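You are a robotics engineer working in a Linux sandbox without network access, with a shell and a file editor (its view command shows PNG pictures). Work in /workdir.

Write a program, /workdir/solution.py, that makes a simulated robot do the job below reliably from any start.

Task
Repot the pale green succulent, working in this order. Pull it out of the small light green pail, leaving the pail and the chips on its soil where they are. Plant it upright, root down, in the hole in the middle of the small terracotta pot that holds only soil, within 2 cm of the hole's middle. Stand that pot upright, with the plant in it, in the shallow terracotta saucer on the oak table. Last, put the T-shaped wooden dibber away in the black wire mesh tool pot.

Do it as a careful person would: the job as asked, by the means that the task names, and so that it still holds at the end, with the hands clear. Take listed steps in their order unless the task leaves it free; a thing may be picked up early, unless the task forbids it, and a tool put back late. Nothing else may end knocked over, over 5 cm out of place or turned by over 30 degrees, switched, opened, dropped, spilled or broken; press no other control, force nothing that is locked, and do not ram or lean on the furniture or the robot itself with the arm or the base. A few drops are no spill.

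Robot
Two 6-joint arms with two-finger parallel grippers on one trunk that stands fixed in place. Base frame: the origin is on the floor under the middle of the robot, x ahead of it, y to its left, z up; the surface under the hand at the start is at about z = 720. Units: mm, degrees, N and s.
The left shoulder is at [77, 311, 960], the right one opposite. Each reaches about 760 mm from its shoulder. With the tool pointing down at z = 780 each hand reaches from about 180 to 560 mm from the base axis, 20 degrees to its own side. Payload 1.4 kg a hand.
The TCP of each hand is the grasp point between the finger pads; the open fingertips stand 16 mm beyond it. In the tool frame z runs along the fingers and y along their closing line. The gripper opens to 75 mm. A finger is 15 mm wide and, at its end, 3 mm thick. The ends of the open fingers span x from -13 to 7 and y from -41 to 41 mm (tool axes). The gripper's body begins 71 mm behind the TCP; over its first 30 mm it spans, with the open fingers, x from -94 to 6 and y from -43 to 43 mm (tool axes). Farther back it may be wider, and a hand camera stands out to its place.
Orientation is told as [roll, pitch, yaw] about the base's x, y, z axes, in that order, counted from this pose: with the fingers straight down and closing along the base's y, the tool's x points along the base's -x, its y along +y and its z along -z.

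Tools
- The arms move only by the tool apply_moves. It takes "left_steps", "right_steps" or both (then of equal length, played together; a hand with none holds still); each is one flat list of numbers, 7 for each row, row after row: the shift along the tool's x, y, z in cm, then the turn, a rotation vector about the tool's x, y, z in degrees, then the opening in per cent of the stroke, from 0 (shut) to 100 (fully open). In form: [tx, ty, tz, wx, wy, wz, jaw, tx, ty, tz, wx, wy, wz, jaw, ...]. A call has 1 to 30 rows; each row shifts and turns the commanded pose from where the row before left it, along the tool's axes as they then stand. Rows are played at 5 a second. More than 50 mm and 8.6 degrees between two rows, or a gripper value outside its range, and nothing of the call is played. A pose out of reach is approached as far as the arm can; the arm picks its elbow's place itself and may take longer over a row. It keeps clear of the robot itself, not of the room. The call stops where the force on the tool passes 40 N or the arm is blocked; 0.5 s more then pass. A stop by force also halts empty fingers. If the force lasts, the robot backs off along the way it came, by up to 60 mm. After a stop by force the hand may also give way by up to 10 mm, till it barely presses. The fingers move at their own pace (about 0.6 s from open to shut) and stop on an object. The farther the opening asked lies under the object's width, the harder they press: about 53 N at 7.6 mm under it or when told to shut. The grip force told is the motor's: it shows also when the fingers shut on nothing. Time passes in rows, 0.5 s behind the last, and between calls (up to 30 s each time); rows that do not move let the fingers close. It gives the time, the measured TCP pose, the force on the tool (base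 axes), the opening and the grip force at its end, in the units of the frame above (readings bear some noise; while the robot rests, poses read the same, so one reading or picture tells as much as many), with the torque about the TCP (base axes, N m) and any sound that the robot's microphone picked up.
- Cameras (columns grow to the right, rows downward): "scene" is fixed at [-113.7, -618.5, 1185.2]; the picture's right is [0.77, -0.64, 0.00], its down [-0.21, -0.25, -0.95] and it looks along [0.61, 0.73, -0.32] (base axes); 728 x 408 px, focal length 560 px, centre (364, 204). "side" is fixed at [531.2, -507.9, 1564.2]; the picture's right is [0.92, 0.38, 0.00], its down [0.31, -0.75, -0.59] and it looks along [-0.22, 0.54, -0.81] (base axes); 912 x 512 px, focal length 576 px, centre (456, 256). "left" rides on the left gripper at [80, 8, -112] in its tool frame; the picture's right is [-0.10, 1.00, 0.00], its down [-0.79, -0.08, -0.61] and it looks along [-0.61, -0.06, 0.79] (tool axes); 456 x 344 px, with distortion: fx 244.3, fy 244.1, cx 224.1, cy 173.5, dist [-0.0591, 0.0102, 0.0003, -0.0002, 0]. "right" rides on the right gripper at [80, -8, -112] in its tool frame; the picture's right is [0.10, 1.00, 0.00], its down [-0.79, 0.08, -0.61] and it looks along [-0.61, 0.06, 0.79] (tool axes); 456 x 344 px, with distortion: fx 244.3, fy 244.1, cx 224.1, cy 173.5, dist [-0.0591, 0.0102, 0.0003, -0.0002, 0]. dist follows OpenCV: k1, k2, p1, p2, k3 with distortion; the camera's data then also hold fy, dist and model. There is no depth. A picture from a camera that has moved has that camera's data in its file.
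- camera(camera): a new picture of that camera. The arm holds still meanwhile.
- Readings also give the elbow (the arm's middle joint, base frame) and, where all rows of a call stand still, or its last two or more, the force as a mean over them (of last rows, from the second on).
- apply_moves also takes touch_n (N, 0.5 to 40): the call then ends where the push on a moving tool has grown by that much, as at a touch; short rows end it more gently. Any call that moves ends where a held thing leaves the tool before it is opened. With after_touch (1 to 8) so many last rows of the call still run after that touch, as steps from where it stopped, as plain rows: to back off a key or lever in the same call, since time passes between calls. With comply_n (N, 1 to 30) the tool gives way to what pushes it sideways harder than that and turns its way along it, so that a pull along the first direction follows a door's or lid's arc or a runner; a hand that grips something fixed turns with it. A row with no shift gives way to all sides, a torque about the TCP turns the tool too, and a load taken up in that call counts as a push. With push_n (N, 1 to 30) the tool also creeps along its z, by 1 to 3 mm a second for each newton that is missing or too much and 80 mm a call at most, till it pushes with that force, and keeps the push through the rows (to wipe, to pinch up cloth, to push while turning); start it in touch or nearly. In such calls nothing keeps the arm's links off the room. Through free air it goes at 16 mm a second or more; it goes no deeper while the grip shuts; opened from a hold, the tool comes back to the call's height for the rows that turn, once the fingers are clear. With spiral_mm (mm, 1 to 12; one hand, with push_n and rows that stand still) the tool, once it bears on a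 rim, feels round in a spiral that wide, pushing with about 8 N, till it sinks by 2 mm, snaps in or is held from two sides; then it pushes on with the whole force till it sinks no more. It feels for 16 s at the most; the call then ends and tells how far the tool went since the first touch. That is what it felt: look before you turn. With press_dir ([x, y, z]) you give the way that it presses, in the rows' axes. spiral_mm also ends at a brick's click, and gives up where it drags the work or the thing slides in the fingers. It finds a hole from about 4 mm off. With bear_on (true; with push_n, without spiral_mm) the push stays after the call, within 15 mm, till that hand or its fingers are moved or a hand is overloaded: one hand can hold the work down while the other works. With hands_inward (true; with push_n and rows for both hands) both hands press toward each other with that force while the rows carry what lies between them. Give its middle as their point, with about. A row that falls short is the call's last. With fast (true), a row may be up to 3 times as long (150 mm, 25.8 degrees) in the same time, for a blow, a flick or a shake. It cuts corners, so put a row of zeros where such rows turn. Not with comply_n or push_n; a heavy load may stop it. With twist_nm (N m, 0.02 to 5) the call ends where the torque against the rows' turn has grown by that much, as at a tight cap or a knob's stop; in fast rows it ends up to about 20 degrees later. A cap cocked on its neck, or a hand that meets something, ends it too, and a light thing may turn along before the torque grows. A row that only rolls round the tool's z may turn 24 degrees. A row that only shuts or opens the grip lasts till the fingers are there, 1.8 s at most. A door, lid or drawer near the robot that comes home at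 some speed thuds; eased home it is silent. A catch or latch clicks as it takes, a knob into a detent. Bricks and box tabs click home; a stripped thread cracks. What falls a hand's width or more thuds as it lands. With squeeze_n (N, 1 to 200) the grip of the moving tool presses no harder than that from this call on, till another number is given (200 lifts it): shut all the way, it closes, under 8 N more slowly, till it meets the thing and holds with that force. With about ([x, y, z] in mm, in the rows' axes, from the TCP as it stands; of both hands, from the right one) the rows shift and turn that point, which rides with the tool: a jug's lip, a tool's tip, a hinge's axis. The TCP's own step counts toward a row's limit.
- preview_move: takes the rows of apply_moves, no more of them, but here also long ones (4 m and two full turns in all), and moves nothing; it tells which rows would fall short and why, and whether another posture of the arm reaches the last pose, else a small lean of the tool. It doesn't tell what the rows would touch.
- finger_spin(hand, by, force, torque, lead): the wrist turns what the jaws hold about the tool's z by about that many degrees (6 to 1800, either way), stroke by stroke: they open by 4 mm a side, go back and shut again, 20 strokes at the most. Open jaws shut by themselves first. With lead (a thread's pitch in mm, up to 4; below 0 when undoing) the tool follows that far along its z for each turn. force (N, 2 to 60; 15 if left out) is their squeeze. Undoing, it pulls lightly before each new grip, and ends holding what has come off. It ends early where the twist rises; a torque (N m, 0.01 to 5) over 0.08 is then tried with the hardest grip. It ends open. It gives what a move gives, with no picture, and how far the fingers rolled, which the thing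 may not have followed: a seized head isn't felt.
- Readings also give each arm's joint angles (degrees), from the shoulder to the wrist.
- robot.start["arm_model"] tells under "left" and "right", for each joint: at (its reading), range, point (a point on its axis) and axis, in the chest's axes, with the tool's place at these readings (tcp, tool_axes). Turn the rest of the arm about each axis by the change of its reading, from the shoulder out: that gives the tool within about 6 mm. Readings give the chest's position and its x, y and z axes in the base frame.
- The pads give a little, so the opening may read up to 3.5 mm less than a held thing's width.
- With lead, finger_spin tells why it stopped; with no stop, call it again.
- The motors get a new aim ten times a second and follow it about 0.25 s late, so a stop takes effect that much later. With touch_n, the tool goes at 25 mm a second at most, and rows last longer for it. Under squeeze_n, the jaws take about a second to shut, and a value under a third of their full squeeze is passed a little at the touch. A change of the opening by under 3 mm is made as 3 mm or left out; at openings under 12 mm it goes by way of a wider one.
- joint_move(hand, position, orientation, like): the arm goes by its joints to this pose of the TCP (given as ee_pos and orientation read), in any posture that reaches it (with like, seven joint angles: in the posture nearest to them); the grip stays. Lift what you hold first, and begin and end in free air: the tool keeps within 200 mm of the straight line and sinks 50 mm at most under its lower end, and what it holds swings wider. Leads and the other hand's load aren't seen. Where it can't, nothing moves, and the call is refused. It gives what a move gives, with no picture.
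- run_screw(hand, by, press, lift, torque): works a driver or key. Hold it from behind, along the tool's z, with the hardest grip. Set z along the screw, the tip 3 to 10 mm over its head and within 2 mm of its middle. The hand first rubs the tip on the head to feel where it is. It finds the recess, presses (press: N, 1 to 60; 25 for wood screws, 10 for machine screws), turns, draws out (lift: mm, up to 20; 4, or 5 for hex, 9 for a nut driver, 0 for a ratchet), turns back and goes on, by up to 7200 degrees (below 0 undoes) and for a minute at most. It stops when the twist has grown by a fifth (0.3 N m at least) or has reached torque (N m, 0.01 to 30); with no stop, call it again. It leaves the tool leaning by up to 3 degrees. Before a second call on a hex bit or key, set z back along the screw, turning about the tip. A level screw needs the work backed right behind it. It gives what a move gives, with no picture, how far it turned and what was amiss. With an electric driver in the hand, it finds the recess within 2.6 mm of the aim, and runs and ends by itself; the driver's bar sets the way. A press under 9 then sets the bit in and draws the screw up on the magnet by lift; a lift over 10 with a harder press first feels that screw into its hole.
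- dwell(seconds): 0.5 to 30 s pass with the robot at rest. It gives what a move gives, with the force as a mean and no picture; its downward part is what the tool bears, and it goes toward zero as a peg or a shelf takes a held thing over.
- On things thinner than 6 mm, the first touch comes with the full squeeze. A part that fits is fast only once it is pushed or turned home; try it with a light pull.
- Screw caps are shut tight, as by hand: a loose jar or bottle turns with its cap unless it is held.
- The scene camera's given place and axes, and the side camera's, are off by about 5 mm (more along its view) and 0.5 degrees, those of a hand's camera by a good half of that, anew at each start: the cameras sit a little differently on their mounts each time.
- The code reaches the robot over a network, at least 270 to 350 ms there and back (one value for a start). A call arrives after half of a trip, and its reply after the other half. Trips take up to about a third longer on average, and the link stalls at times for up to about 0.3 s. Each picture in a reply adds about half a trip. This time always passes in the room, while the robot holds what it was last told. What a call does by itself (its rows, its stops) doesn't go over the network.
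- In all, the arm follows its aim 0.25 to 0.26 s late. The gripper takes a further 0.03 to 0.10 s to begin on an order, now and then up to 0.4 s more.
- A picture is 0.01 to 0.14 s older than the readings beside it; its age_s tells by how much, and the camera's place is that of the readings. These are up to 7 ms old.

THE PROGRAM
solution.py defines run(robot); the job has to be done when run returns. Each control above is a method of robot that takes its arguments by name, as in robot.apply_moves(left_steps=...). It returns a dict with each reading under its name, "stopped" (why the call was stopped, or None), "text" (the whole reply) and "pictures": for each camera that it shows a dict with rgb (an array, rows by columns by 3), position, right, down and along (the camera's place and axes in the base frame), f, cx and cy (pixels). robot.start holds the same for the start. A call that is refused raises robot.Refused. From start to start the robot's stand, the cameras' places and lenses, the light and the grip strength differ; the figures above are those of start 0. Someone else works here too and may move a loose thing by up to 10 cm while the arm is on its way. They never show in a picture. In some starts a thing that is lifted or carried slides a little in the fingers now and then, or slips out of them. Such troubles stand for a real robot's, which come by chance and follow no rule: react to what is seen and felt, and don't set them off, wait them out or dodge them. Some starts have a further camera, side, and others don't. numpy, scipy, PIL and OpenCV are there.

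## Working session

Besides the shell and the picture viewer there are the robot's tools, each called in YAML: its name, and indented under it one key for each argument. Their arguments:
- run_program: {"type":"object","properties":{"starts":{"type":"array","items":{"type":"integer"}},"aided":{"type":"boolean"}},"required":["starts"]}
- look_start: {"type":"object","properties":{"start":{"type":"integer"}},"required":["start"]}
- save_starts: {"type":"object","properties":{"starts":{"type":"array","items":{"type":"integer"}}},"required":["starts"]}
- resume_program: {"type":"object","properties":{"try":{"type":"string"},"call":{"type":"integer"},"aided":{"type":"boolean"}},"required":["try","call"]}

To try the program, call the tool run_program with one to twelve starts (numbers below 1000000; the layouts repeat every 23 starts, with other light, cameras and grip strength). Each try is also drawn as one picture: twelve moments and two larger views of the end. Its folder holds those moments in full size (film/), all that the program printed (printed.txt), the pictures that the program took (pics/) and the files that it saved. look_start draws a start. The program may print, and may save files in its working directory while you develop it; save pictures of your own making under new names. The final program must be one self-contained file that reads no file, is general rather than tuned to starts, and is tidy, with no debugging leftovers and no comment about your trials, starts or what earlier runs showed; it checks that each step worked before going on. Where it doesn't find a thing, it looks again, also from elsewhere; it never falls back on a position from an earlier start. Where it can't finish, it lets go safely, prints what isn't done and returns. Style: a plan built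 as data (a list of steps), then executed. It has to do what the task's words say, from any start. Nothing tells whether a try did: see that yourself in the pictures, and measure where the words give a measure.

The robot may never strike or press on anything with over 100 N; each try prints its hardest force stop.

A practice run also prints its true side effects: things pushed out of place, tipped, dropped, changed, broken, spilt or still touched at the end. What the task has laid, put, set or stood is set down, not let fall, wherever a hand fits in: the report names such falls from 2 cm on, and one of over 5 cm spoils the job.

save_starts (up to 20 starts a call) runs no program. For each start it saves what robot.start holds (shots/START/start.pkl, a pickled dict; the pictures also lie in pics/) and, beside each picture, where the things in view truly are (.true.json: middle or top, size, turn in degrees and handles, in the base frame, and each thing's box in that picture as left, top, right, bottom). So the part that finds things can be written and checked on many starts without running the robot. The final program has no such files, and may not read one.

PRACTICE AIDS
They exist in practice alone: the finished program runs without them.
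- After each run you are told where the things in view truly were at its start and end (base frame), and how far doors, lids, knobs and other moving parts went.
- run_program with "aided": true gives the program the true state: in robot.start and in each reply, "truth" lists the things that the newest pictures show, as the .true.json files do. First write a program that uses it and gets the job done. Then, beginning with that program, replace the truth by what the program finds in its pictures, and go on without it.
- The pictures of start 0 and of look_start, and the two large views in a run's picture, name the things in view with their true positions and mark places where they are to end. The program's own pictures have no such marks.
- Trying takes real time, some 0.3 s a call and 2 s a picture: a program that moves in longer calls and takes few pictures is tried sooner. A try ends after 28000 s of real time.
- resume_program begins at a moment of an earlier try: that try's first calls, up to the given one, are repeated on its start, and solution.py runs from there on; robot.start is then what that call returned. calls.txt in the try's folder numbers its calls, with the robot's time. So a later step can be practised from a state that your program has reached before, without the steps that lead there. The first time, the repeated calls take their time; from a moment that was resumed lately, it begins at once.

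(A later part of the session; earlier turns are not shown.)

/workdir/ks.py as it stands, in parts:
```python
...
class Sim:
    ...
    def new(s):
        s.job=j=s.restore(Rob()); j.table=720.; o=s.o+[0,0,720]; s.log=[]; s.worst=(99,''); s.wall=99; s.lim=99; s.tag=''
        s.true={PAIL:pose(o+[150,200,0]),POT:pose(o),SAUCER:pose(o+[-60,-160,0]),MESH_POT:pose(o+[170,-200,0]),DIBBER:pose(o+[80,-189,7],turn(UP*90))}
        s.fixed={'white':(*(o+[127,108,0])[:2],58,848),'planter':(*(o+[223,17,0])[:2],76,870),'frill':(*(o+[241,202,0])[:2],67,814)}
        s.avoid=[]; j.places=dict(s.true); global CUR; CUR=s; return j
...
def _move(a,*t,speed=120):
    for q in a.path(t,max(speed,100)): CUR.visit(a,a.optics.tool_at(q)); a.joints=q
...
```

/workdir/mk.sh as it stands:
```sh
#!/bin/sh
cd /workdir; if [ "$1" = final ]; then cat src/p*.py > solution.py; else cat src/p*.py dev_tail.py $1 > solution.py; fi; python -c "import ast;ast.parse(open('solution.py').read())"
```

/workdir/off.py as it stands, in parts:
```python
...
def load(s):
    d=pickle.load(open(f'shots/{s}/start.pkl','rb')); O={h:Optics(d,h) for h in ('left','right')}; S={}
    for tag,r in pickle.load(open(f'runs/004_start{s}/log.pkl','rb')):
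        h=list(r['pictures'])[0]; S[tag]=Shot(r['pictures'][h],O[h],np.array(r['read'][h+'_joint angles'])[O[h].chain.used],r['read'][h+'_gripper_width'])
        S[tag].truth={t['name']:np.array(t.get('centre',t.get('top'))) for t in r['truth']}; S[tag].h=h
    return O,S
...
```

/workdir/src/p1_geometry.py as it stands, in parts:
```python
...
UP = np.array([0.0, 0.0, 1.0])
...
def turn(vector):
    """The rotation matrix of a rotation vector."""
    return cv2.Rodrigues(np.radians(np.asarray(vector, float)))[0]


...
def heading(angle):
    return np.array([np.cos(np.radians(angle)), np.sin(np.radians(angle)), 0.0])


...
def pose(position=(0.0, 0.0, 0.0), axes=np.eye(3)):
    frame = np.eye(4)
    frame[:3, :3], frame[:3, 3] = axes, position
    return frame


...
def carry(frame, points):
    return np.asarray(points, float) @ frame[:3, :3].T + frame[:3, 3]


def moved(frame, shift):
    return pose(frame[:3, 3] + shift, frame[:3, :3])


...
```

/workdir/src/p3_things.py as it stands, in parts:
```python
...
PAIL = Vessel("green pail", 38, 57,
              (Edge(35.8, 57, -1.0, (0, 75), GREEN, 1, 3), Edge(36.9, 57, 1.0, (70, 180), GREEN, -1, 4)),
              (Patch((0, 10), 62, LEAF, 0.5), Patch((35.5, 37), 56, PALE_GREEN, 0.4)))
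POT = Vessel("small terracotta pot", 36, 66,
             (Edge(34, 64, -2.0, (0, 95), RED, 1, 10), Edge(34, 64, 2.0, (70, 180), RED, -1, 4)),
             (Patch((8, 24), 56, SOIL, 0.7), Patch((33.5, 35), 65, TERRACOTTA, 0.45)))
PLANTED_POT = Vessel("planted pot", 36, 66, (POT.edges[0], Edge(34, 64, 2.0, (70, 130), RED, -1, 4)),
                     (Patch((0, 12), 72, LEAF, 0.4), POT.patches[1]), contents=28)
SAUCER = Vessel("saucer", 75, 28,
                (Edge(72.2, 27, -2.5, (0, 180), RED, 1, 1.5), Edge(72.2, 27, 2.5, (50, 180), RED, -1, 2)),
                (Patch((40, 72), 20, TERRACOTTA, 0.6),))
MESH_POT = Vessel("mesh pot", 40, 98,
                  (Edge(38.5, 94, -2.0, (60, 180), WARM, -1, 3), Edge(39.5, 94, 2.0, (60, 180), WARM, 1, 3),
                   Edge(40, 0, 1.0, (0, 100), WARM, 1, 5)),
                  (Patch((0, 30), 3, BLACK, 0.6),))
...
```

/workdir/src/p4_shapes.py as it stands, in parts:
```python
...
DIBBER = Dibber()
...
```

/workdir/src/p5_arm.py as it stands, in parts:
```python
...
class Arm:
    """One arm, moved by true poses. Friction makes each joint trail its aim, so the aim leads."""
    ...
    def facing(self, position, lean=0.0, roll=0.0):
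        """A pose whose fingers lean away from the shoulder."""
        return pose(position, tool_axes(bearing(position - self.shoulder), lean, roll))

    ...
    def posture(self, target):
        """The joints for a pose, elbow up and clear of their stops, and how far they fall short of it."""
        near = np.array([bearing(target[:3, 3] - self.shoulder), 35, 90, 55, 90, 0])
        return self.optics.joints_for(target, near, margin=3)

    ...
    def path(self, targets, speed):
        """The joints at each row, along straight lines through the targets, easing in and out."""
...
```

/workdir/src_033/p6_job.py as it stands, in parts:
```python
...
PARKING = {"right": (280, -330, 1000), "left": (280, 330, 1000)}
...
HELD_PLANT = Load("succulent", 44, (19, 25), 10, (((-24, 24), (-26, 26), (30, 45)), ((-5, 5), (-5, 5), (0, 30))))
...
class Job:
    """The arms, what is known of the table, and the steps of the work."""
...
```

```bash
cd /workdir && cat > t57.py <<'E'
import pickle,glob,os,numpy as np
for d in sorted(glob.glob('runs/0*')):
    f=d+'/log.pkl'
    if not os.path.exists(f): continue
    try: L=pickle.load(open(f,'rb'))
    except Exception as e: continue
    if isinstance(L,tuple): E=[(n,tag,r) for n,tag,name,k,r in L[0]]
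    else: E=[(i,tag,r) for i,(tag,r) in enumerate(L)]
    last={}; out=[]
    for n,tag,r in E:
        for t in r.get('truth') or []:
            c=t.get('centre')
            if c is None or t['name']=='pale green succulent': continue
            p=last.get(t['name']); last[t['name']]=(np.array(c),n,tag)
            if p is not None and np.linalg.norm(p[0][:2]-c[:2])>15 and abs(p[0][2]-c[2])<3: out.append('%s %s @%d-%d %s'%(t['name'][-8:],(np.array(c)-p[0])[:2].round(),p[1],n,str(tag)[:22]))
    if out: print(os.path.basename(d),out)
E
time python t57.py
```

```text
003_start2 ['pebble [ 53. -42.] @0-0 a', 'pebble [ -2. -24.] @0-0 a', 'pebble [-84.  47.] @0-1 b', 'pebble [  6. -59.] @1-1 b', 'pebble [27. 78.] @1-1 b', 'ark chip [30. 29.] @2-2 c', 'ark chip [ 23. -42.] @2-2 c', 'pebble [-33. -19.] @1-2 c', 'pebble [  6. -59.] @2-2 c', 'ark chip [-53.  13.] @2-3 d', 'ark chip [30. 29.] @3-3 d', 'ark chip [ 23. -42.] @3-3 d', 'ark chip [-53.  13.] @3-4 e', 'ark chip [ 7. 24.] @4-4 e', 'ark chip [15.  4.] @4-4 e', 'ark chip [ 19. -48.] @4-4 e', 'pebble [-6. 59.] @3-4 e', 'ark chip [-11.  49.] @4-4 e', 'ark chip [ 10. -56.] @4-4 e', 'ark chip [-40.  27.] @4-5 e0', 'ark chip [ 7. 24.] @5-5 e0', 'ark chip [15.  4.] @5-5 e0', 'ark chip [ 11. -49.] @5-5 e0', 'ark chip [-40.  27.] @5-6 e50', 'ark chip [ 7. 24.] @6-6 e50', 'ark chip [15.  4.] @6-6 e50', 'ark chip [ 11. -49.] @6-6 e50', 'ark chip [-40.  27.] @6-7 g', 'ark chip [ 40. -27.] @7-7 g', 'ark chip [-34.  44.] @7-7 g', 'ark chip [ 46. -37.] @7-7 g', 'pebble [  6. -59.] @5-7 g', 'ark chip [-53.  13.] @7-8 h', 'ark chip [ 40. -27.] @8-8 h', 'ark chip [-34.  44.] @8-8 h', 'ark chip [ 46. -37.] @8-8 h', 'ark chip [-46.  37.] @8-9 i', 'ark chip [15.  4.] @9-9 i', 'ark chip [-22. -28.] @9-9 i', 'ark chip [30. 29.] @9-9 i', 'ark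 chip [ 10. -56.] @9-10 j', 'dry leaf [  42. -121.] @11-11 l']
004_start0 ['dry leaf [  42. -121.] @1-1 s1', 'dry leaf [-42. 121.] @1-2 s2', 'dry leaf [  42. -121.] @3-3 s3', 'dry leaf [-42. 121.] @3-4 s4', 'dry leaf [  42. -121.] @4-4 s4', 'dry leaf [-42. 121.] @4-5 s5', 'dry leaf [  42. -121.] @5-5 s5', 'dry leaf [-42. 121.] @5-6 s6', 'dry leaf [  42. -121.] @6-6 s6', 'dry leaf [-42. 121.] @6-7 pot1', 'otta pot [-68. -17.] @7-8 pot2', 'dry leaf [  42. -121.] @9-9 sau1', 'dry leaf [-42. 121.] @9-10 sau2', 'dry leaf [  42. -121.] @10-10 sau2', 'dry leaf [-42. 121.] @10-11 dib1', 'dry leaf [  42. -121.] @11-11 dib1', 'dry leaf [-42. 121.] @11-12 dib2', 'dry leaf [  42. -121.] @12-12 dib2', 'dry leaf [-42. 121.] @12-13 mesh1', 'dry leaf [  42. -121.] @13-13 mesh1', 'dry leaf [-42. 121.] @13-14 mesh2', 'dry leaf [  42. -121.] @14-14 mesh2', 'pebble [-53.  42.] @15-16 l2', 'pebble [-27. -78.] @16-17 l3', 'ark chip [ 53. -13.] @17-17 l3', 'ark chip [-53.  13.] @17-18 pail1', 'pebble [-6. 60.] @17-18 pail1', 'pebble [  6. -60.] @18-18 pail1', 'ark chip [ 53. -13.] @18-18 pail1', 'pebble [27. 78.] @18-18 pail1', 'ark chip [-53.  13.] @18-19 pail2', 'ark chip [22. 28.] @19-19 pail2', 'pebble [-33. -18.] @18-19 pail2', 'ark chip [ 11. -50.] @19-19 pail2', 'ark chip [13. 14.] @19-19 pail2', 'ark chip [-53.  13.] @19-20 pail3', 'ark chip [ 7. 24.] @20-20 pail3', 'ark chip [15.  4.] @20-20 pail3', 'ark chip [ 11. -50.] @20-20 pail3', 'ark chip [-40.  27.] @20-21 pail4', 'ark chip [22. 28.] @21-21 pail4', 'pebble [  6. -60.] @21-21 pail4', 'ark chip [ 23. -43.] @21-21 pail4', 'ark chip [-53.  13.] @21-22 lpot1', 'ark chip [ 53. -13.] @22-22 lpot1', 'dry leaf [-42. 121.] @14-23 lpot2', 'pebble [80. 36.] @21-23 lpot2']
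004_start1 ['pebble [33. 19.] @0-0 start', 'dry leaf [  42. -121.] @1-1 s1', 'pebble [-33. -19.] @0-2 s2', 'dry leaf [-42. 121.] @1-2 s2', 'dry leaf [  42. -121.] @3-3 s3', 'dry leaf [-42. 121.] @3-4 s4', 'dry leaf [  42. -121.] @5-5 s5', 'dry leaf [-42. 121.] @5-6 s6', 'dry leaf [  42. -121.] @6-6 s6', 'dry leaf [-42. 121.] @6-7 pot1', 'pebble [ 84. -47.] @7-7 pot1', 'pebble [-84.  47.] @7-8 pot2', 'pebble [ 84. -47.] @8-8 pot2', 'dry leaf [  42. -121.] @9-9 sau1', 'dry leaf [-42. 121.] @9-10 sau2', 'dry leaf [  42. -121.] @10-10 sau2', 'dry leaf [-42. 121.] @10-11 dib1', 'dry leaf [  42. -121.] @11-11 dib1', 'dry leaf [-42. 121.] @11-12 dib2', 'dry leaf [  42. -121.] @12-12 dib2', 'dry leaf [-42. 121.] @12-13 mesh1', 'dry leaf [  42. -121.] @13-13 mesh1', 'dry leaf [-42. 121.] @13-14 mesh2', 'dry leaf [  42. -121.] @14-14 mesh2', 'pebble [-84.  47.] @8-15 l1', 'pebble [33. 19.] @15-15 l1', 'pebble [-33. -19.] @15-16 l2', 'pebble [33. 19.] @16-16 l2', 'pebble [-27. -78.] @16-17 l3', 'ark chip [ 53. -13.] @17-17 l3', 'ark chip [-23.  42.] @17-17 l3', 'ark chip [-30. -29.] @17-18 pail1', 'pebble [-6. 59.] @17-18 pail1', 'ark chip [30. 29.] @18-18 pail1', 'pebble [  6. -59.] @18-18 pail1', 'ark chip [ 23. -42.] @18-18 pail1', 'pebble [27. 78.] @18-18 pail1', 'ark chip [-53.  13.] @18-19 pail2', 'ark chip [22. 28.] @19-19 pail2', 'pebble [-33. -19.] @18-19 pail2', 'ark chip [ 11. -49.] @19-19 pail2', 'ark chip [13. 14.] @19-19 pail2', 'ark chip [-46.  37.] @19-20 pail3', 'ark chip [ -7. -24.] @20-20 pail3', 'ark chip [22. 28.] @20-20 pail3', 'ark chip [ 11. -49.] @20-20 pail3', 'ark chip [-19.  48.] @20-21 pail4', 'ark chip [-22. -28.] @21-21 pail4', 'ark chip [30. 29.] @21-21 pail4', 'pebble [  6. -59.] @21-21 pail4', 'ark chip [ 23. -42.] @21-21 pail4', 'ark chip [-53.  13.]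 @21-22 lpot1', 'ark chip [ 40. -27.] @22-22 lpot1', 'ark chip [13. 14.] @22-22 lpot1', 'pebble [-6. 59.] @22-22 lpot1', 'dry leaf [-42. 121.] @14-23 lpot2', 'pebble [ 84. -47.] @24-24 lpot3', 'pebble [-84.  47.] @24-25 lpot4']
004_start10 ['pebble [33. 19.] @0-0 start', 'pebble [-33. -19.] @0-1 s1', 'pebble [ 84. -47.] @7-7 pot1', 'pebble [-51.  66.] @7-7 pot1', 'pebble [-33. -19.] @7-8 pot2', 'pebble [ 84. -47.] @8-8 pot2', 'pebble [-51.  66.] @8-8 pot2', 'dry leaf [  42. -121.] @12-12 dib2', 'dry leaf [-42. 121.] @12-13 mesh1', 'dry leaf [  42. -121.] @14-14 mesh2', 'pebble [-33. -19.] @8-15 l1', 'pebble [33. 19.] @15-15 l1', 'pebble [-33. -19.] @15-16 l2', 'pebble [33. 19.] @16-16 l2', 'pebble [-27. -78.] @16-17 l3', 'ark chip [ 53. -13.] @17-17 l3', 'pebble [-6. 59.] @17-17 l3', 'ark chip [-53.  13.] @17-18 pail1', 'ark chip [30. 29.] @18-18 pail1', 'pebble [  6. -59.] @18-18 pail1', 'ark chip [ 23. -42.] @18-18 pail1', 'pebble [27. 78.] @18-18 pail1', 'ark chip [-53.  13.] @18-19 pail2', 'ark chip [22. 28.] @19-19 pail2', 'pebble [-33. -19.] @18-19 pail2', 'ark chip [ 11. -49.] @19-19 pail2', 'ark chip [13. 14.] @19-19 pail2', 'ark chip [-53.  13.] @19-20 pail3', 'ark chip [ 7. 24.] @20-20 pail3', 'ark chip [15.  4.] @20-20 pail3', 'ark chip [ 11. -49.] @20-20 pail3', 'pebble [  6. -59.] @21-21 pail4', 'ark chip [-40.  27.] @20-21 pail4', 'ark chip [ 7. 24.] @21-21 pail4', 'ark chip [15.  4.] @21-21 pail4', 'pebble [-6. 59.] @21-22 lpot1', 'dry leaf [-42. 121.] @14-22 lpot1', 'pebble [ 84. -47.] @23-23 lpot2', 'pebble [-84.  47.] @23-24 lpot3', 'pebble [ 84. -47.] @24-24 lpot3', 'ark chip [ 40. -27.] @25-25 lpot4', 'ark chip [13. 14.] @25-25 lpot4', 'pebble [-84.  47.] @24-25 lpot4']
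004_start2 ['dry leaf [  42. -121.] @3-3 s3', 'dry leaf [-42. 121.] @3-4 s4', 'dry leaf [  42. -121.] @5-5 s5', 'dry leaf [-42. 121.] @5-6 s6', 'pebble [ 51. -66.] @0-7 pot1', 'pebble [-51.  66.] @8-8 pot2', 'dry leaf [  42. -121.] @13-13 mesh1', 'dry leaf [-42. 121.] @13-14 mesh2', 'dry leaf [  42. -121.] @14-14 mesh2', 'pebble [ 53. -42.] @15-15 l1', 'pebble [-80. -36.] @15-16 l2', 'pebble [-6. 59.] @16-16 l2', 'pebble [33. 19.] @16-16 l2', 'ark chip [ 40. -27.] @16-17 l3', 'pebble [-27. -78.] @16-17 l3', 'ark chip [-53.  13.] @17-18 pail1', 'pebble [-6. 59.] @17-18 pail1', 'ark chip [30. 29.] @18-18 pail1', 'pebble [  6. -59.] @18-18 pail1', 'ark chip [ 23. -42.] @18-18 pail1', 'pebble [27. 78.] @18-18 pail1', 'ark chip [-53.  13.] @18-19 pail2', 'ark chip [ 7. 24.] @19-19 pail2', 'ark chip [15.  4.] @19-19 pail2', 'pebble [-33. -19.] @18-19 pail2', 'ark chip [ 11. -49.] @19-19 pail2', 'ark chip [-40.  27.] @19-20 pail3', 'ark chip [ 7. 24.] @20-20 pail3', 'ark chip [15.  4.] @20-20 pail3', 'ark chip [ 11. -49.] @20-20 pail3', 'ark chip [-40.  27.] @20-21 pail4', 'pebble [  6. -59.] @21-21 pail4', 'ark chip [22. 28.] @21-21 pail4', 'ark chip [ 11. -49.] @21-21 pail4', 'ark chip [-41.  20.] @21-22 lpot1', 'ark chip [ 40. -27.] @22-22 lpot1', 'dry leaf [-42. 121.] @14-23 lpot2', 'pebble [78. 12.] @21-23 lpot2']
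004_start3 ['dry leaf [  42. -121.] @1-1 s1', 'dry leaf [-42. 121.] @1-2 s2', 'dry leaf [  42. -121.] @3-3 s3', 'dry leaf [-42. 121.] @3-4 s4', 'dry leaf [  42. -121.] @4-4 s4', 'dry leaf [-42. 121.] @4-5 s5', 'dry leaf [  42. -121.] @5-5 s5', 'dry leaf [-42. 121.] @5-6 s6', 'dry leaf [  42. -121.] @6-6 s6', 'dry leaf [-42. 121.] @6-7 pot1', 'otta pot [51.  5.] @7-8 pot2', 'dry leaf [  42. -121.] @9-9 sau1', 'dry leaf [-42. 121.] @9-10 sau2', 'dry leaf [  42. -121.] @10-10 sau2', 'dry leaf [-42. 121.] @10-11 dib1', 'dry leaf [  42. -121.] @11-11 dib1', 'dry leaf [-42. 121.] @11-12 dib2', 'dry leaf [  42. -121.] @12-12 dib2', 'dry leaf [-42. 121.] @12-13 mesh1', 'dry leaf [  42. -121.] @13-13 mesh1', 'dry leaf [-42. 121.] @13-14 mesh2', 'dry leaf [  42. -121.] @14-14 mesh2', 'pebble [-53.  42.] @15-16 l2', 'ark chip [-41.  20.] @17-18 pail1', 'pebble [-33. -18.] @16-18 pail1', 'ark chip [30. 30.] @18-18 pail1', 'pebble [  6. -60.] @18-18 pail1', 'ark chip [ 23. -43.] @18-18 pail1', 'pebble [27. 78.] @18-18 pail1', 'ark chip [-53.  13.] @18-19 pail2', 'ark chip [30. 30.] @19-19 pail2', 'pebble [-33. -18.] @18-19 pail2', 'ark chip [ 10. -57.] @19-19 pail2', 'ark chip [13. 14.] @19-19 pail2', 'pebble [  6. -60.] @19-19 pail2', 'ark chip [-53.  13.] @19-20 pail3', 'ark chip [ 7. 24.] @20-20 pail3', 'ark chip [15.  4.] @20-20 pail3', 'ark chip [ 11. -50.] @20-20 pail3', 'pebble [-6. 60.] @19-21 pail4', 'pebble [  6. -60.] @21-21 pail4', 'ark chip [-40.  27.] @20-21 pail4', 'ark chip [22. 28.] @21-21 pail4', 'ark chip [ 23. -43.] @21-21 pail4', 'ark chip [-53.  13.] @21-22 lpot1', 'ark chip [ 40. -27.] @22-22 lpot1', 'ark chip [13. 14.] @22-22 lpot1', 'dry leaf [-42. 121.] @14-23 lpot2', 'pebble [80. 36.] @21-23 lpot2']
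004_start4 ['pebble [ 2. 24.] @7-7 pot1', 'pebble [ -2. -24.] @7-8 pot2', 'pebble [ 2. 24.] @8-8 pot2', 'dry leaf [  42. -121.] @12-12 dib2', 'dry leaf [-42. 121.] @12-13 mesh1', 'dry leaf [  42. -121.] @14-14 mesh2', 'pebble [ -2. -24.] @15-15 l1', 'pebble [-84.  47.] @15-16 l2', 'pebble [33. 19.] @16-16 l2', 'pebble [-27. -78.] @16-17 l3', 'ark chip [ 53. -13.] @17-17 l3', 'ark chip [-23.  42.] @17-17 l3', 'pebble [-6. 59.] @17-17 l3', 'ark chip [-30. -29.] @17-18 pail1', 'ark chip [30. 29.] @18-18 pail1', 'pebble [  6. -59.] @18-18 pail1', 'ark chip [ 7. 24.] @19-19 pail2', 'ark chip [15.  4.] @19-19 pail2', 'pebble [-6. 59.] @18-19 pail2', 'ark chip [ 11. -49.] @19-19 pail2', 'ark chip [-33.  51.] @19-20 pail3', 'ark chip [ -7. -24.] @20-20 pail3', 'ark chip [22. 28.] @20-20 pail3', 'ark chip [ 11. -49.] @20-20 pail3', 'ark chip [-19.  48.] @20-21 pail4', 'ark chip [-22. -28.] @21-21 pail4', 'ark chip [30. 29.] @21-21 pail4', 'pebble [  6. -59.] @21-21 pail4', 'ark chip [ 23. -42.] @21-21 pail4', 'ark chip [-53.  13.] @21-22 lpot1', 'ark chip [ 40. -27.] @22-22 lpot1', 'ark chip [13. 14.] @22-22 lpot1', 'dry leaf [-42. 121.] @14-23 lpot2', 'pebble [78. 12.] @22-23 lpot2', 'pebble [ 2. 24.] @23-23 lpot2', 'pebble [ -2. -24.] @23-24 lpot3', 'pebble [ 2. 24.] @24-24 lpot3', 'ark chip [ 53. -13.] @25-25 lpot4']
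004_start5 ['dry leaf [  42. -121.] @3-3 s3', 'dry leaf [-42. 121.] @3-4 s4', 'dry leaf [  42. -121.] @5-5 s5', 'dry leaf [-42. 121.] @5-6 s6', 'dry leaf [  42. -121.] @12-12 dib2', 'dry leaf [-42. 121.] @12-13 mesh1', 'dry leaf [  42. -121.] @13-13 mesh1', 'dry leaf [-42. 121.] @13-14 mesh2', 'dry leaf [  42. -121.] @14-14 mesh2', 'pebble [ 2. 24.] @8-15 l1', 'pebble [ -2. -24.] @15-15 l1', 'pebble [-78. -12.] @15-16 l2', 'pebble [-6. 60.] @16-16 l2', 'pebble [33. 18.] @16-16 l2', 'ark chip [ 40. -27.] @16-17 l3', 'pebble [-27. -78.] @16-17 l3', 'ark chip [-53.  13.] @17-18 pail1', 'pebble [-6. 60.] @17-18 pail1', 'ark chip [30. 30.] @18-18 pail1', 'pebble [  6. -60.] @18-18 pail1', 'ark chip [ 23. -43.] @18-18 pail1', 'ark chip [-53.  13.] @18-19 pail2', 'ark chip [ 7. 24.] @19-19 pail2', 'ark chip [15.  4.] @19-19 pail2', 'pebble [-6. 60.] @18-19 pail2', 'ark chip [ 11. -50.] @19-19 pail2', 'ark chip [-40.  27.] @19-20 pail3', 'ark chip [ 7. 24.] @20-20 pail3', 'ark chip [15.  4.] @20-20 pail3', 'ark chip [ 11. -50.] @20-20 pail3', 'pebble [  6. -60.] @21-21 pail4', 'ark chip [-40.  27.] @20-21 pail4', 'ark chip [22. 28.] @21-21 pail4', 'ark chip [ 11. -50.] @21-21 pail4', 'ark chip [-41.  20.] @21-22 lpot1', 'ark chip [ 40. -27.] @22-22 lpot1', 'dry leaf [-42. 121.] @14-23 lpot2', 'pebble [78. 12.] @21-23 lpot2', 'ark chip [ 53. -13.] @25-25 lpot4']
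004_start8 ['dry leaf [  42. -121.] @1-1 s1', 'dry leaf [-42. 121.] @1-2 s2', 'dry leaf [  42. -121.] @2-2 s2', 'dry leaf [-42. 121.] @2-3 s3', 'dry leaf [  42. -121.] @3-3 s3', 'dry leaf [-42. 121.] @3-4 s4', 'dry leaf [  42. -121.] @4-4 s4', 'dry leaf [-42. 121.] @4-5 s5', 'dry leaf [  42. -121.] @5-5 s5', 'dry leaf [-42. 121.] @5-6 s6', 'dry leaf [  42. -121.] @6-6 s6', 'dry leaf [-42. 121.] @6-7 pot1', 'dry leaf [  42. -121.] @7-7 pot1', 'dry leaf [-42. 121.] @7-8 pot2', 'dry leaf [  42. -121.] @8-8 pot2', 'dry leaf [-42. 121.] @8-9 sau1', 'dry leaf [  42. -121.] @9-9 sau1', 'dry leaf [-42. 121.] @9-10 sau2', 'dry leaf [  42. -121.] @10-10 sau2', 'dry leaf [-42. 121.] @10-11 dib1', 'dry leaf [  42. -121.] @11-11 dib1', 'dry leaf [-42. 121.] @11-12 dib2', 'dry leaf [  42. -121.] @12-12 dib2', 'dry leaf [-42. 121.] @12-13 mesh1', 'dry leaf [  42. -121.] @13-13 mesh1', 'dry leaf [-42. 121.] @13-14 mesh2', 'dry leaf [  42. -121.] @14-14 mesh2', 'pebble [-6. 60.] @16-16 l2', 'pebble [33. 18.] @16-16 l2', 'ark chip [ 40. -27.] @16-17 l3', 'pebble [-27. -78.] @16-17 l3', 'ark chip [-53.  13.] @17-18 pail1', 'pebble [-6. 60.] @17-18 pail1', 'pebble [  6. -60.] @18-18 pail1', 'ark chip [ 53. -13.] @18-18 pail1', 'pebble [27. 78.] @18-18 pail1', 'ark chip [-53.  13.] @18-19 pail2', 'ark chip [ 7. 24.] @19-19 pail2', 'ark chip [15.  4.] @19-19 pail2', 'pebble [-33. -18.] @18-19 pail2', 'ark chip [ 10. -57.] @19-19 pail2', 'ark chip [13. 14.] @19-19 pail2', 'ark chip [-53.  13.] @19-20 pail3', 'ark chip [ 7. 24.] @20-20 pail3', 'ark chip [15.  4.] @20-20 pail3', 'ark chip [ 11. -50.] @20-20 pail3', 'pebble [  6. -60.] @21-21 pail4', 'ark chip [-40.  27.] @20-21 pail4', 'ark chip [ 7. 24.] @21-21 pail4', 'ark chip [15.  4.] @21-21 pail4', 'ark chip [-30. -30.] @21-22 lpot1', 'ark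 chip [ 40. -27.] @22-22 lpot1', 'dry leaf [-42. 121.] @14-23 lpot2', 'ark chip [-53.  13.] @22-25 lpot4']Traceback (most recent call last):
  File "/workdir/t57.py", line 7, in <module>
    if isinstance(L,tuple): E=[(n,tag,r) for n,tag,name,k,r in L[0]]
                                             ^^^^^^^^^^^^^^
ValueError: not enough values to unpack (expected 5, got 3)

real	0m0.392s
user	0m0.184s
sys	0m0.067s
```

```bash
cd /workdir && cat > t57.py <<'E'
import pickle,glob,os,numpy as np
N={'small terracotta pot','plant saucer','wooden dibber','wire mesh tool pot','green pail'}
for d in sorted(glob.glob('runs/0*')):
    f=d+'/log.pkl'
    if not os.path.exists(f) or d<'runs/012': continue
    try: L=pickle.load(open(f,'rb')); E=[(n,tag,r) for n,tag,name,k,r in L[0]]
    except Exception as e: continue
    last={}; out=[]
    for n,tag,r in E:
        for t in r.get('truth') or []:
            c=t.get('centre')
            if c is None or t['name'] not in N: continue
            p=last.get(t['name']); last[t['name']]=(np.array(c),n,tag)
            if p is not None and np.linalg.norm(p[0][:2]-c[:2])>15 and abs(p[0][2]-c[2])<3: out.append('%s %s @%d-%d %s'%(t['name'][-8:],(np.array(c)-p[0])[:2].round(),p[1],n,str(tag)[:22]))
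    if out: print(os.path.basename(d),out[:3])
E
python t57.py | cut -c1-200 | head -30
```

```text
013_start3 ['otta pot [-90. -46.] @125-126 stand_pot:home_in:sear', 'otta pot [-90. -46.] @133-134 stand_pot:home_in:sear', 'otta pot [ 34. 120.] @135-136 stand_pot:home_in:sear']
019_start1 ['otta pot [ -64. -158.] @72-73 stand_pot:home_in:trav']
030_start0 ['n dibber [10. 50.] @88-89 take_dibber:_g']
031_start6 ['n dibber [-33.  71.] @105-106 stow_dibber:home_in:se', 'n dibber [-34.  71.] @119-120 stow_dibber:home_in:se', 'n dibber [-33.  73.] @125-126 stow_dibber:home_in:se']
032_start0 ['n dibber [ 2. 21.] @111-112 take_dibber:shift']
032_start6 ['n dibber [-45. -41.] @101-102 take_dibber:_g']
033_start14 ['otta pot [ -65. -157.] @72-73 stand_pot:home_in:trav']
033_start16 ['otta pot [ -67. -159.] @72-73 stand_pot:home_in:trav']
045_start24 ['otta pot [ -62. -160.] @89-90 stand_pot:home_in:trav']
045_start27 ['otta pot [ -65. -161.] @90-91 stand_pot:home_in:trav']
045_start31 ['n dibber [25. 48.] @107-108 take_dibber:move']
045_start32 ['n dibber [18. 48.] @104-105 take_dibber:move']
```

```bash
cd /workdir && cat > ks2.py <<'E'
exec(open('ks.py').read().split("if __name__")[0])
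def find_rosette(shot,foot,h): return pose([-4.7,0,0],turn(UP*25))
def fit_vessel(shot,v,foot): return np.array(foot),1.0
def sight_plant(shots,lp): return lp
def free(s,v,p):
    others=[(*s.true[k][:2,3],k.radius) for k in (PAIL,POT,SAUCER,MESH_POT) if k is not v]+[f[:3] for f in s.fixed.values()]
    D=carry(s.true[DIBBER],[(x,0,0) for x in range(0,131,10)])
    return all(np.hypot(p[0]-x,p[1]-y)>r+v.radius+4 for x,y,r in others) and np.hypot(*(D-p)[:,:2].T).min()>v.radius+8
def case(s,v,d):
    j=s.new(); L,R=j.arms['left'],j.arms['right']
    for a in (L,R): a.load=None; a.opening=75; a.joints=a.posture(a.facing(np.array(PARKING[a.side],float)))[0]
    P=moved(s.true[v],d)
    if not free(s,v,P[:3,3]): return None
    s.true[v]=j.places[v]=P; s.true[PLANTED_POT]=s.true[POT]; W=[]
    def do(f,a,avoid):
        s.tag=f.__name__; s.avoid=avoid; s.worst=(99,''); f(j,a)
        if s.worst[0]<3: W.append('%s %.0f'%(s.worst[1],s.worst[0]))
    try:
        do(Job.pull_plant,L,[POT,SAUCER,MESH_POT]); do(Job.plant,L,[SAUCER,MESH_POT]); do(Job.is_planted,L,[PAIL,SAUCER,MESH_POT]); do(Job.park,L,[PAIL,PLANTED_POT])
        do(Job.take_pot,R,[PAIL,SAUCER,MESH_POT]); do(Job.stand_pot,R,[PAIL,MESH_POT]); s.true[PLANTED_POT]=moved(s.true[SAUCER],[-6,-2,8])
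        do(Job.stands_in_saucer,R,[MESH_POT]); do(Job.take_dibber,R,[MESH_POT,SAUCER,PLANTED_POT]); do(Job.stow_dibber,R,[SAUCER,PLANTED_POT]); do(Job.is_stowed,R,[MESH_POT,PLANTED_POT]); do(Job.park,R,[MESH_POT]); r='ok'
    except Trouble as t: r='FAIL '+s.tag+' '+str(t)[-30:]
    return '%s %s %s'%(r,' '.join(s.log),W)
_cr=Arm.creep
def _creep(a,t,along,lag):
    _move(a,t); return True
Arm.lower=lambda a,most,lag=5:_move(a,moved(a.tool,-(13 if a.load is HELD_PLANT else 8)*UP))
if __name__=='__main__':
    for name in sys.argv[1].split(','):
        s=Sim(name); print(name,case(s,POT,np.zeros(3)))
        for v in [globals()[k] for k in sys.argv[2:]]:
            for r,step in ((55,45),(95,45)):
                for a in range(0,360,step):
                    o=case(s,v,r*heading(a))
                    if o and not (o.startswith('ok') and o.endswith('[]')): print(' ',v.name[-8:],r,a,o)
E
(python ks2.py far POT SAUCER MESH_POT PAIL > tmp/a.txt & python ks2.py right POT SAUCER MESH_POT PAIL > tmp/b.txt; wait); cat tmp/a.txt tmp/b.txt | cut -c1-170
```

```text
far ok 0(30) 1(17) 0(60) ['white/pull_plant -19']
  otta pot 55 0 ok 0(11) 1(17) 0(60) ['white/pull_plant -19']
  otta pot 55 45 ok 1(16) 1(17) 0(60) ['white/pull_plant -19']
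  otta pot 55 90 ok 0(15) 1(17) 0(60) ['white/pull_plant -19']
  otta pot 55 135 ok 0(30) 1(17) 0(60) ['white/pull_plant -19']
  otta pot 55 180 ok 0(58) 1(17) 0(60) ['white/pull_plant -19']
  otta pot 55 225 ok 0(71) 1(17) 0(60) ['white/pull_plant -19']
  otta pot 55 270 ok 0(53) 1(17) 0(60) ['white/pull_plant -19']
  otta pot 55 315 ok 0(33) 1(17) 0(60) ['white/pull_plant -19']
  otta pot 95 0 ok 3(3) 1(17) 0(60) ['white/pull_plant -19']
  otta pot 95 90 ok 3(6) 1(17) 0(60) ['white/pull_plant -19']
  otta pot 95 135 ok 0(33) 1(17) 0(60) ['white/pull_plant -19']
  otta pot 95 180 ok 0(81) 1(17) 0(60) ['white/pull_plant -19']
  saucer 55 0 ok 0(30) 6(-4) 0(32) ['white/pull_plant -19', 'saucer/take_dibber -6']
  saucer 55 45 ok 0(30) 1(10) 0(64) ['white/pull_plant -19']
  saucer 55 90 ok 0(30) 1(17) 0(71) ['white/pull_plant -19']
  saucer 55 135 ok 0(30) 1(17) 0(86) ['white/pull_plant -19']
  saucer 55 180 ok 0(30) 1(17) 0(80) ['white/pull_plant -19']
  saucer 55 225 ok 0(30) 1(17) 0(65) ['white/pull_plant -19']
  saucer 55 270 ok 0(30) 1(17) 0(30) ['white/pull_plant -19']
  saucer 55 315 ok 0(30) 15(7) 5(66) ['white/pull_plant -19']
  saucer 95 135 ok 0(30) 1(17) 0(114) ['white/pull_plant -19']
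  saucer 95 180 ok 0(30) 1(17) 0(95) ['white/pull_plant -19']
  saucer 95 225 ok 0(30) 1(17) 0(79) ['white/pull_plant -19']
  saucer 95 270 ok 0(30) 1(17) 0(32) ['white/pull_plant -19']
  mesh pot 55 0 ok 0(30) 0(34) 0(70) ['white/pull_plant -19']
  mesh pot 55 45 ok 0(30) 0(34) 0(65) ['white/pull_plant -19']
  mesh pot 55 90 ok 0(30) 0(17) 0(27) ['white/pull_plant -19']
  mesh pot 55 135 ok 0(30) 3(-6) 0(46) ['white/pull_plant -19', 'mesh pot/take_dibber -6']
  mesh pot 55 225 ok 0(30) 18(16) 5(116) ['white/pull_plant -19']
  mesh pot 55 270 ok 0(30) 1(15) 0(65) ['white/pull_plant -19']
  mesh pot 55 315 ok 0(30) 0(34) 0(67) ['white/pull_plant -19']
  mesh pot 95 0 ok 0(30) 0(34) 0(92) ['white/pull_plant -19']
  mesh pot 95 45 ok 0(30) 0(34) 0(78) ['white/pull_plant -19']
  mesh pot 95 90 ok 0(30) 0(34) 0(31) ['white/pull_plant -19']
  mesh pot 95 225 ok 0(30) 18(5) 5(102) ['white/pull_plant -19']
  mesh pot 95 270 ok 0(30) 1(17) 0(81) ['white/pull_plant -19']
  mesh pot 95 315 ok 0(30) 0(34) 0(92) ['white/pull_plant -19']
  een pail 95 180 ok 0(30) 1(17) 0(60) ['white/pull_plant 3']
right ok 0(38) 1(17) 0(48) ['white/pull_plant -19']
  otta pot 55 0 ok 0(13) 1(17) 0(48) ['white/pull_plant -19']
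  otta pot 55 45 ok 1(13) 1(17) 0(48) ['white/pull_plant -19']
  otta pot 55 90 ok 0(12) 1(17) 0(48) ['white/pull_plant -19']
  otta pot 55 135 ok 0(39) 1(17) 0(48) ['white/pull_plant -19']
  otta pot 55 180 ok 0(54) 1(17) 0(48) ['white/pull_plant -19']
  otta pot 55 225 ok 0(71) 1(17) 0(48) ['white/pull_plant -19']
  otta pot 55 270 ok 0(49) 1(17) 0(48) ['white/pull_plant -19']
  otta pot 55 315 ok 0(33) 1(17) 0(48) ['white/pull_plant -19']
  otta pot 95 0 FAIL stand_pot an't reach [ 269. -218.  797.] 3(-2) ['white/pull_plant -19']
  otta pot 95 90 FAIL stand_pot an't reach [ 269. -218.  797.] 3(10) ['white/pull_plant -19']
  otta pot 95 135 ok 0(38) 1(17) 0(48) ['white/pull_plant -19']
  otta pot 95 180 ok 0(83) 1(17) 0(48) ['white/pull_plant -19']
  saucer 55 0 ok 0(38) 6(-4) 0(19) ['white/pull_plant -19', 'saucer/take_dibber -6']
  saucer 55 45 ok 0(38) 1(10) 0(63) ['white/pull_plant -19']
  saucer 55 90 ok 0(38) 1(17) 0(65) ['white/pull_plant -19']
  saucer 55 135 ok 0(38) 1(17) 0(78) ['white/pull_plant -19']
  saucer 55 180 ok 0(38) 1(17) 0(74) ['white/pull_plant -19']
  saucer 55 225 ok 0(38) 1(17) 0(64) ['white/pull_plant -19']
  saucer 55 270 ok 0(38) 1(17) 0(27) ['white/pull_plant -19']
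  saucer 55 315 ok 0(38) 15(7) 5(60) ['white/pull_plant -19']
  saucer 95 135 ok 0(38) 1(17) 0(101) ['white/pull_plant -19']
  saucer 95 180 ok 0(38) 1(17) 0(93) ['white/pull_plant -19']
  saucer 95 225 ok 0(38) 1(17) 0(78) ['white/pull_plant -19']
  saucer 95 270 ok 0(38) 1(17) 0(33) ['white/pull_plant -19']
  mesh pot 55 0 ok 0(38) 0(34) 0(68) ['white/pull_plant -19']
  mesh pot 55 45 ok 0(38) 0(34) 0(64) ['white/pull_plant -19']
  mesh pot 55 90 ok 0(38) 0(17) 0(26) ['white/pull_plant -19']
  mesh pot 55 135 ok 0(38) 3(-6) 0(32) ['white/pull_plant -19', 'mesh pot/take_dibber -6']
  mesh pot 55 225 ok 0(38) 18(16) 5(115) ['white/pull_plant -19']
  mesh pot 55 270 ok 0(38) 1(15) 0(65) ['white/pull_plant -19']
  mesh pot 55 315 ok 0(38) 0(34) 0(65) ['white/pull_plant -19']
  mesh pot 95 0 ok 0(38) 0(34) 0(92) ['white/pull_plant -19']
  mesh pot 95 45 ok 0(38) 0(34) 0(47) ['white/pull_plant -19']
  mesh pot 95 90 ok 0(38) 0(34) 0(28) ['white/pull_plant -19']
  mesh pot 95 225 ok 0(38) 18(5) 3(92) ['white/pull_plant -19']
  mesh pot 95 270 ok 0(38) 1(17) 0(69) ['white/pull_plant -19']
  mesh pot 95 315 ok 0(38) 0(34) 0(92) ['white/pull_plant -19']
  een pail 95 180 ok 0(38) 1(17) 0(48) ['white/pull_plant 3']
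```

```bash
cd /workdir && ./mk.sh
```

```text
(no output)
```

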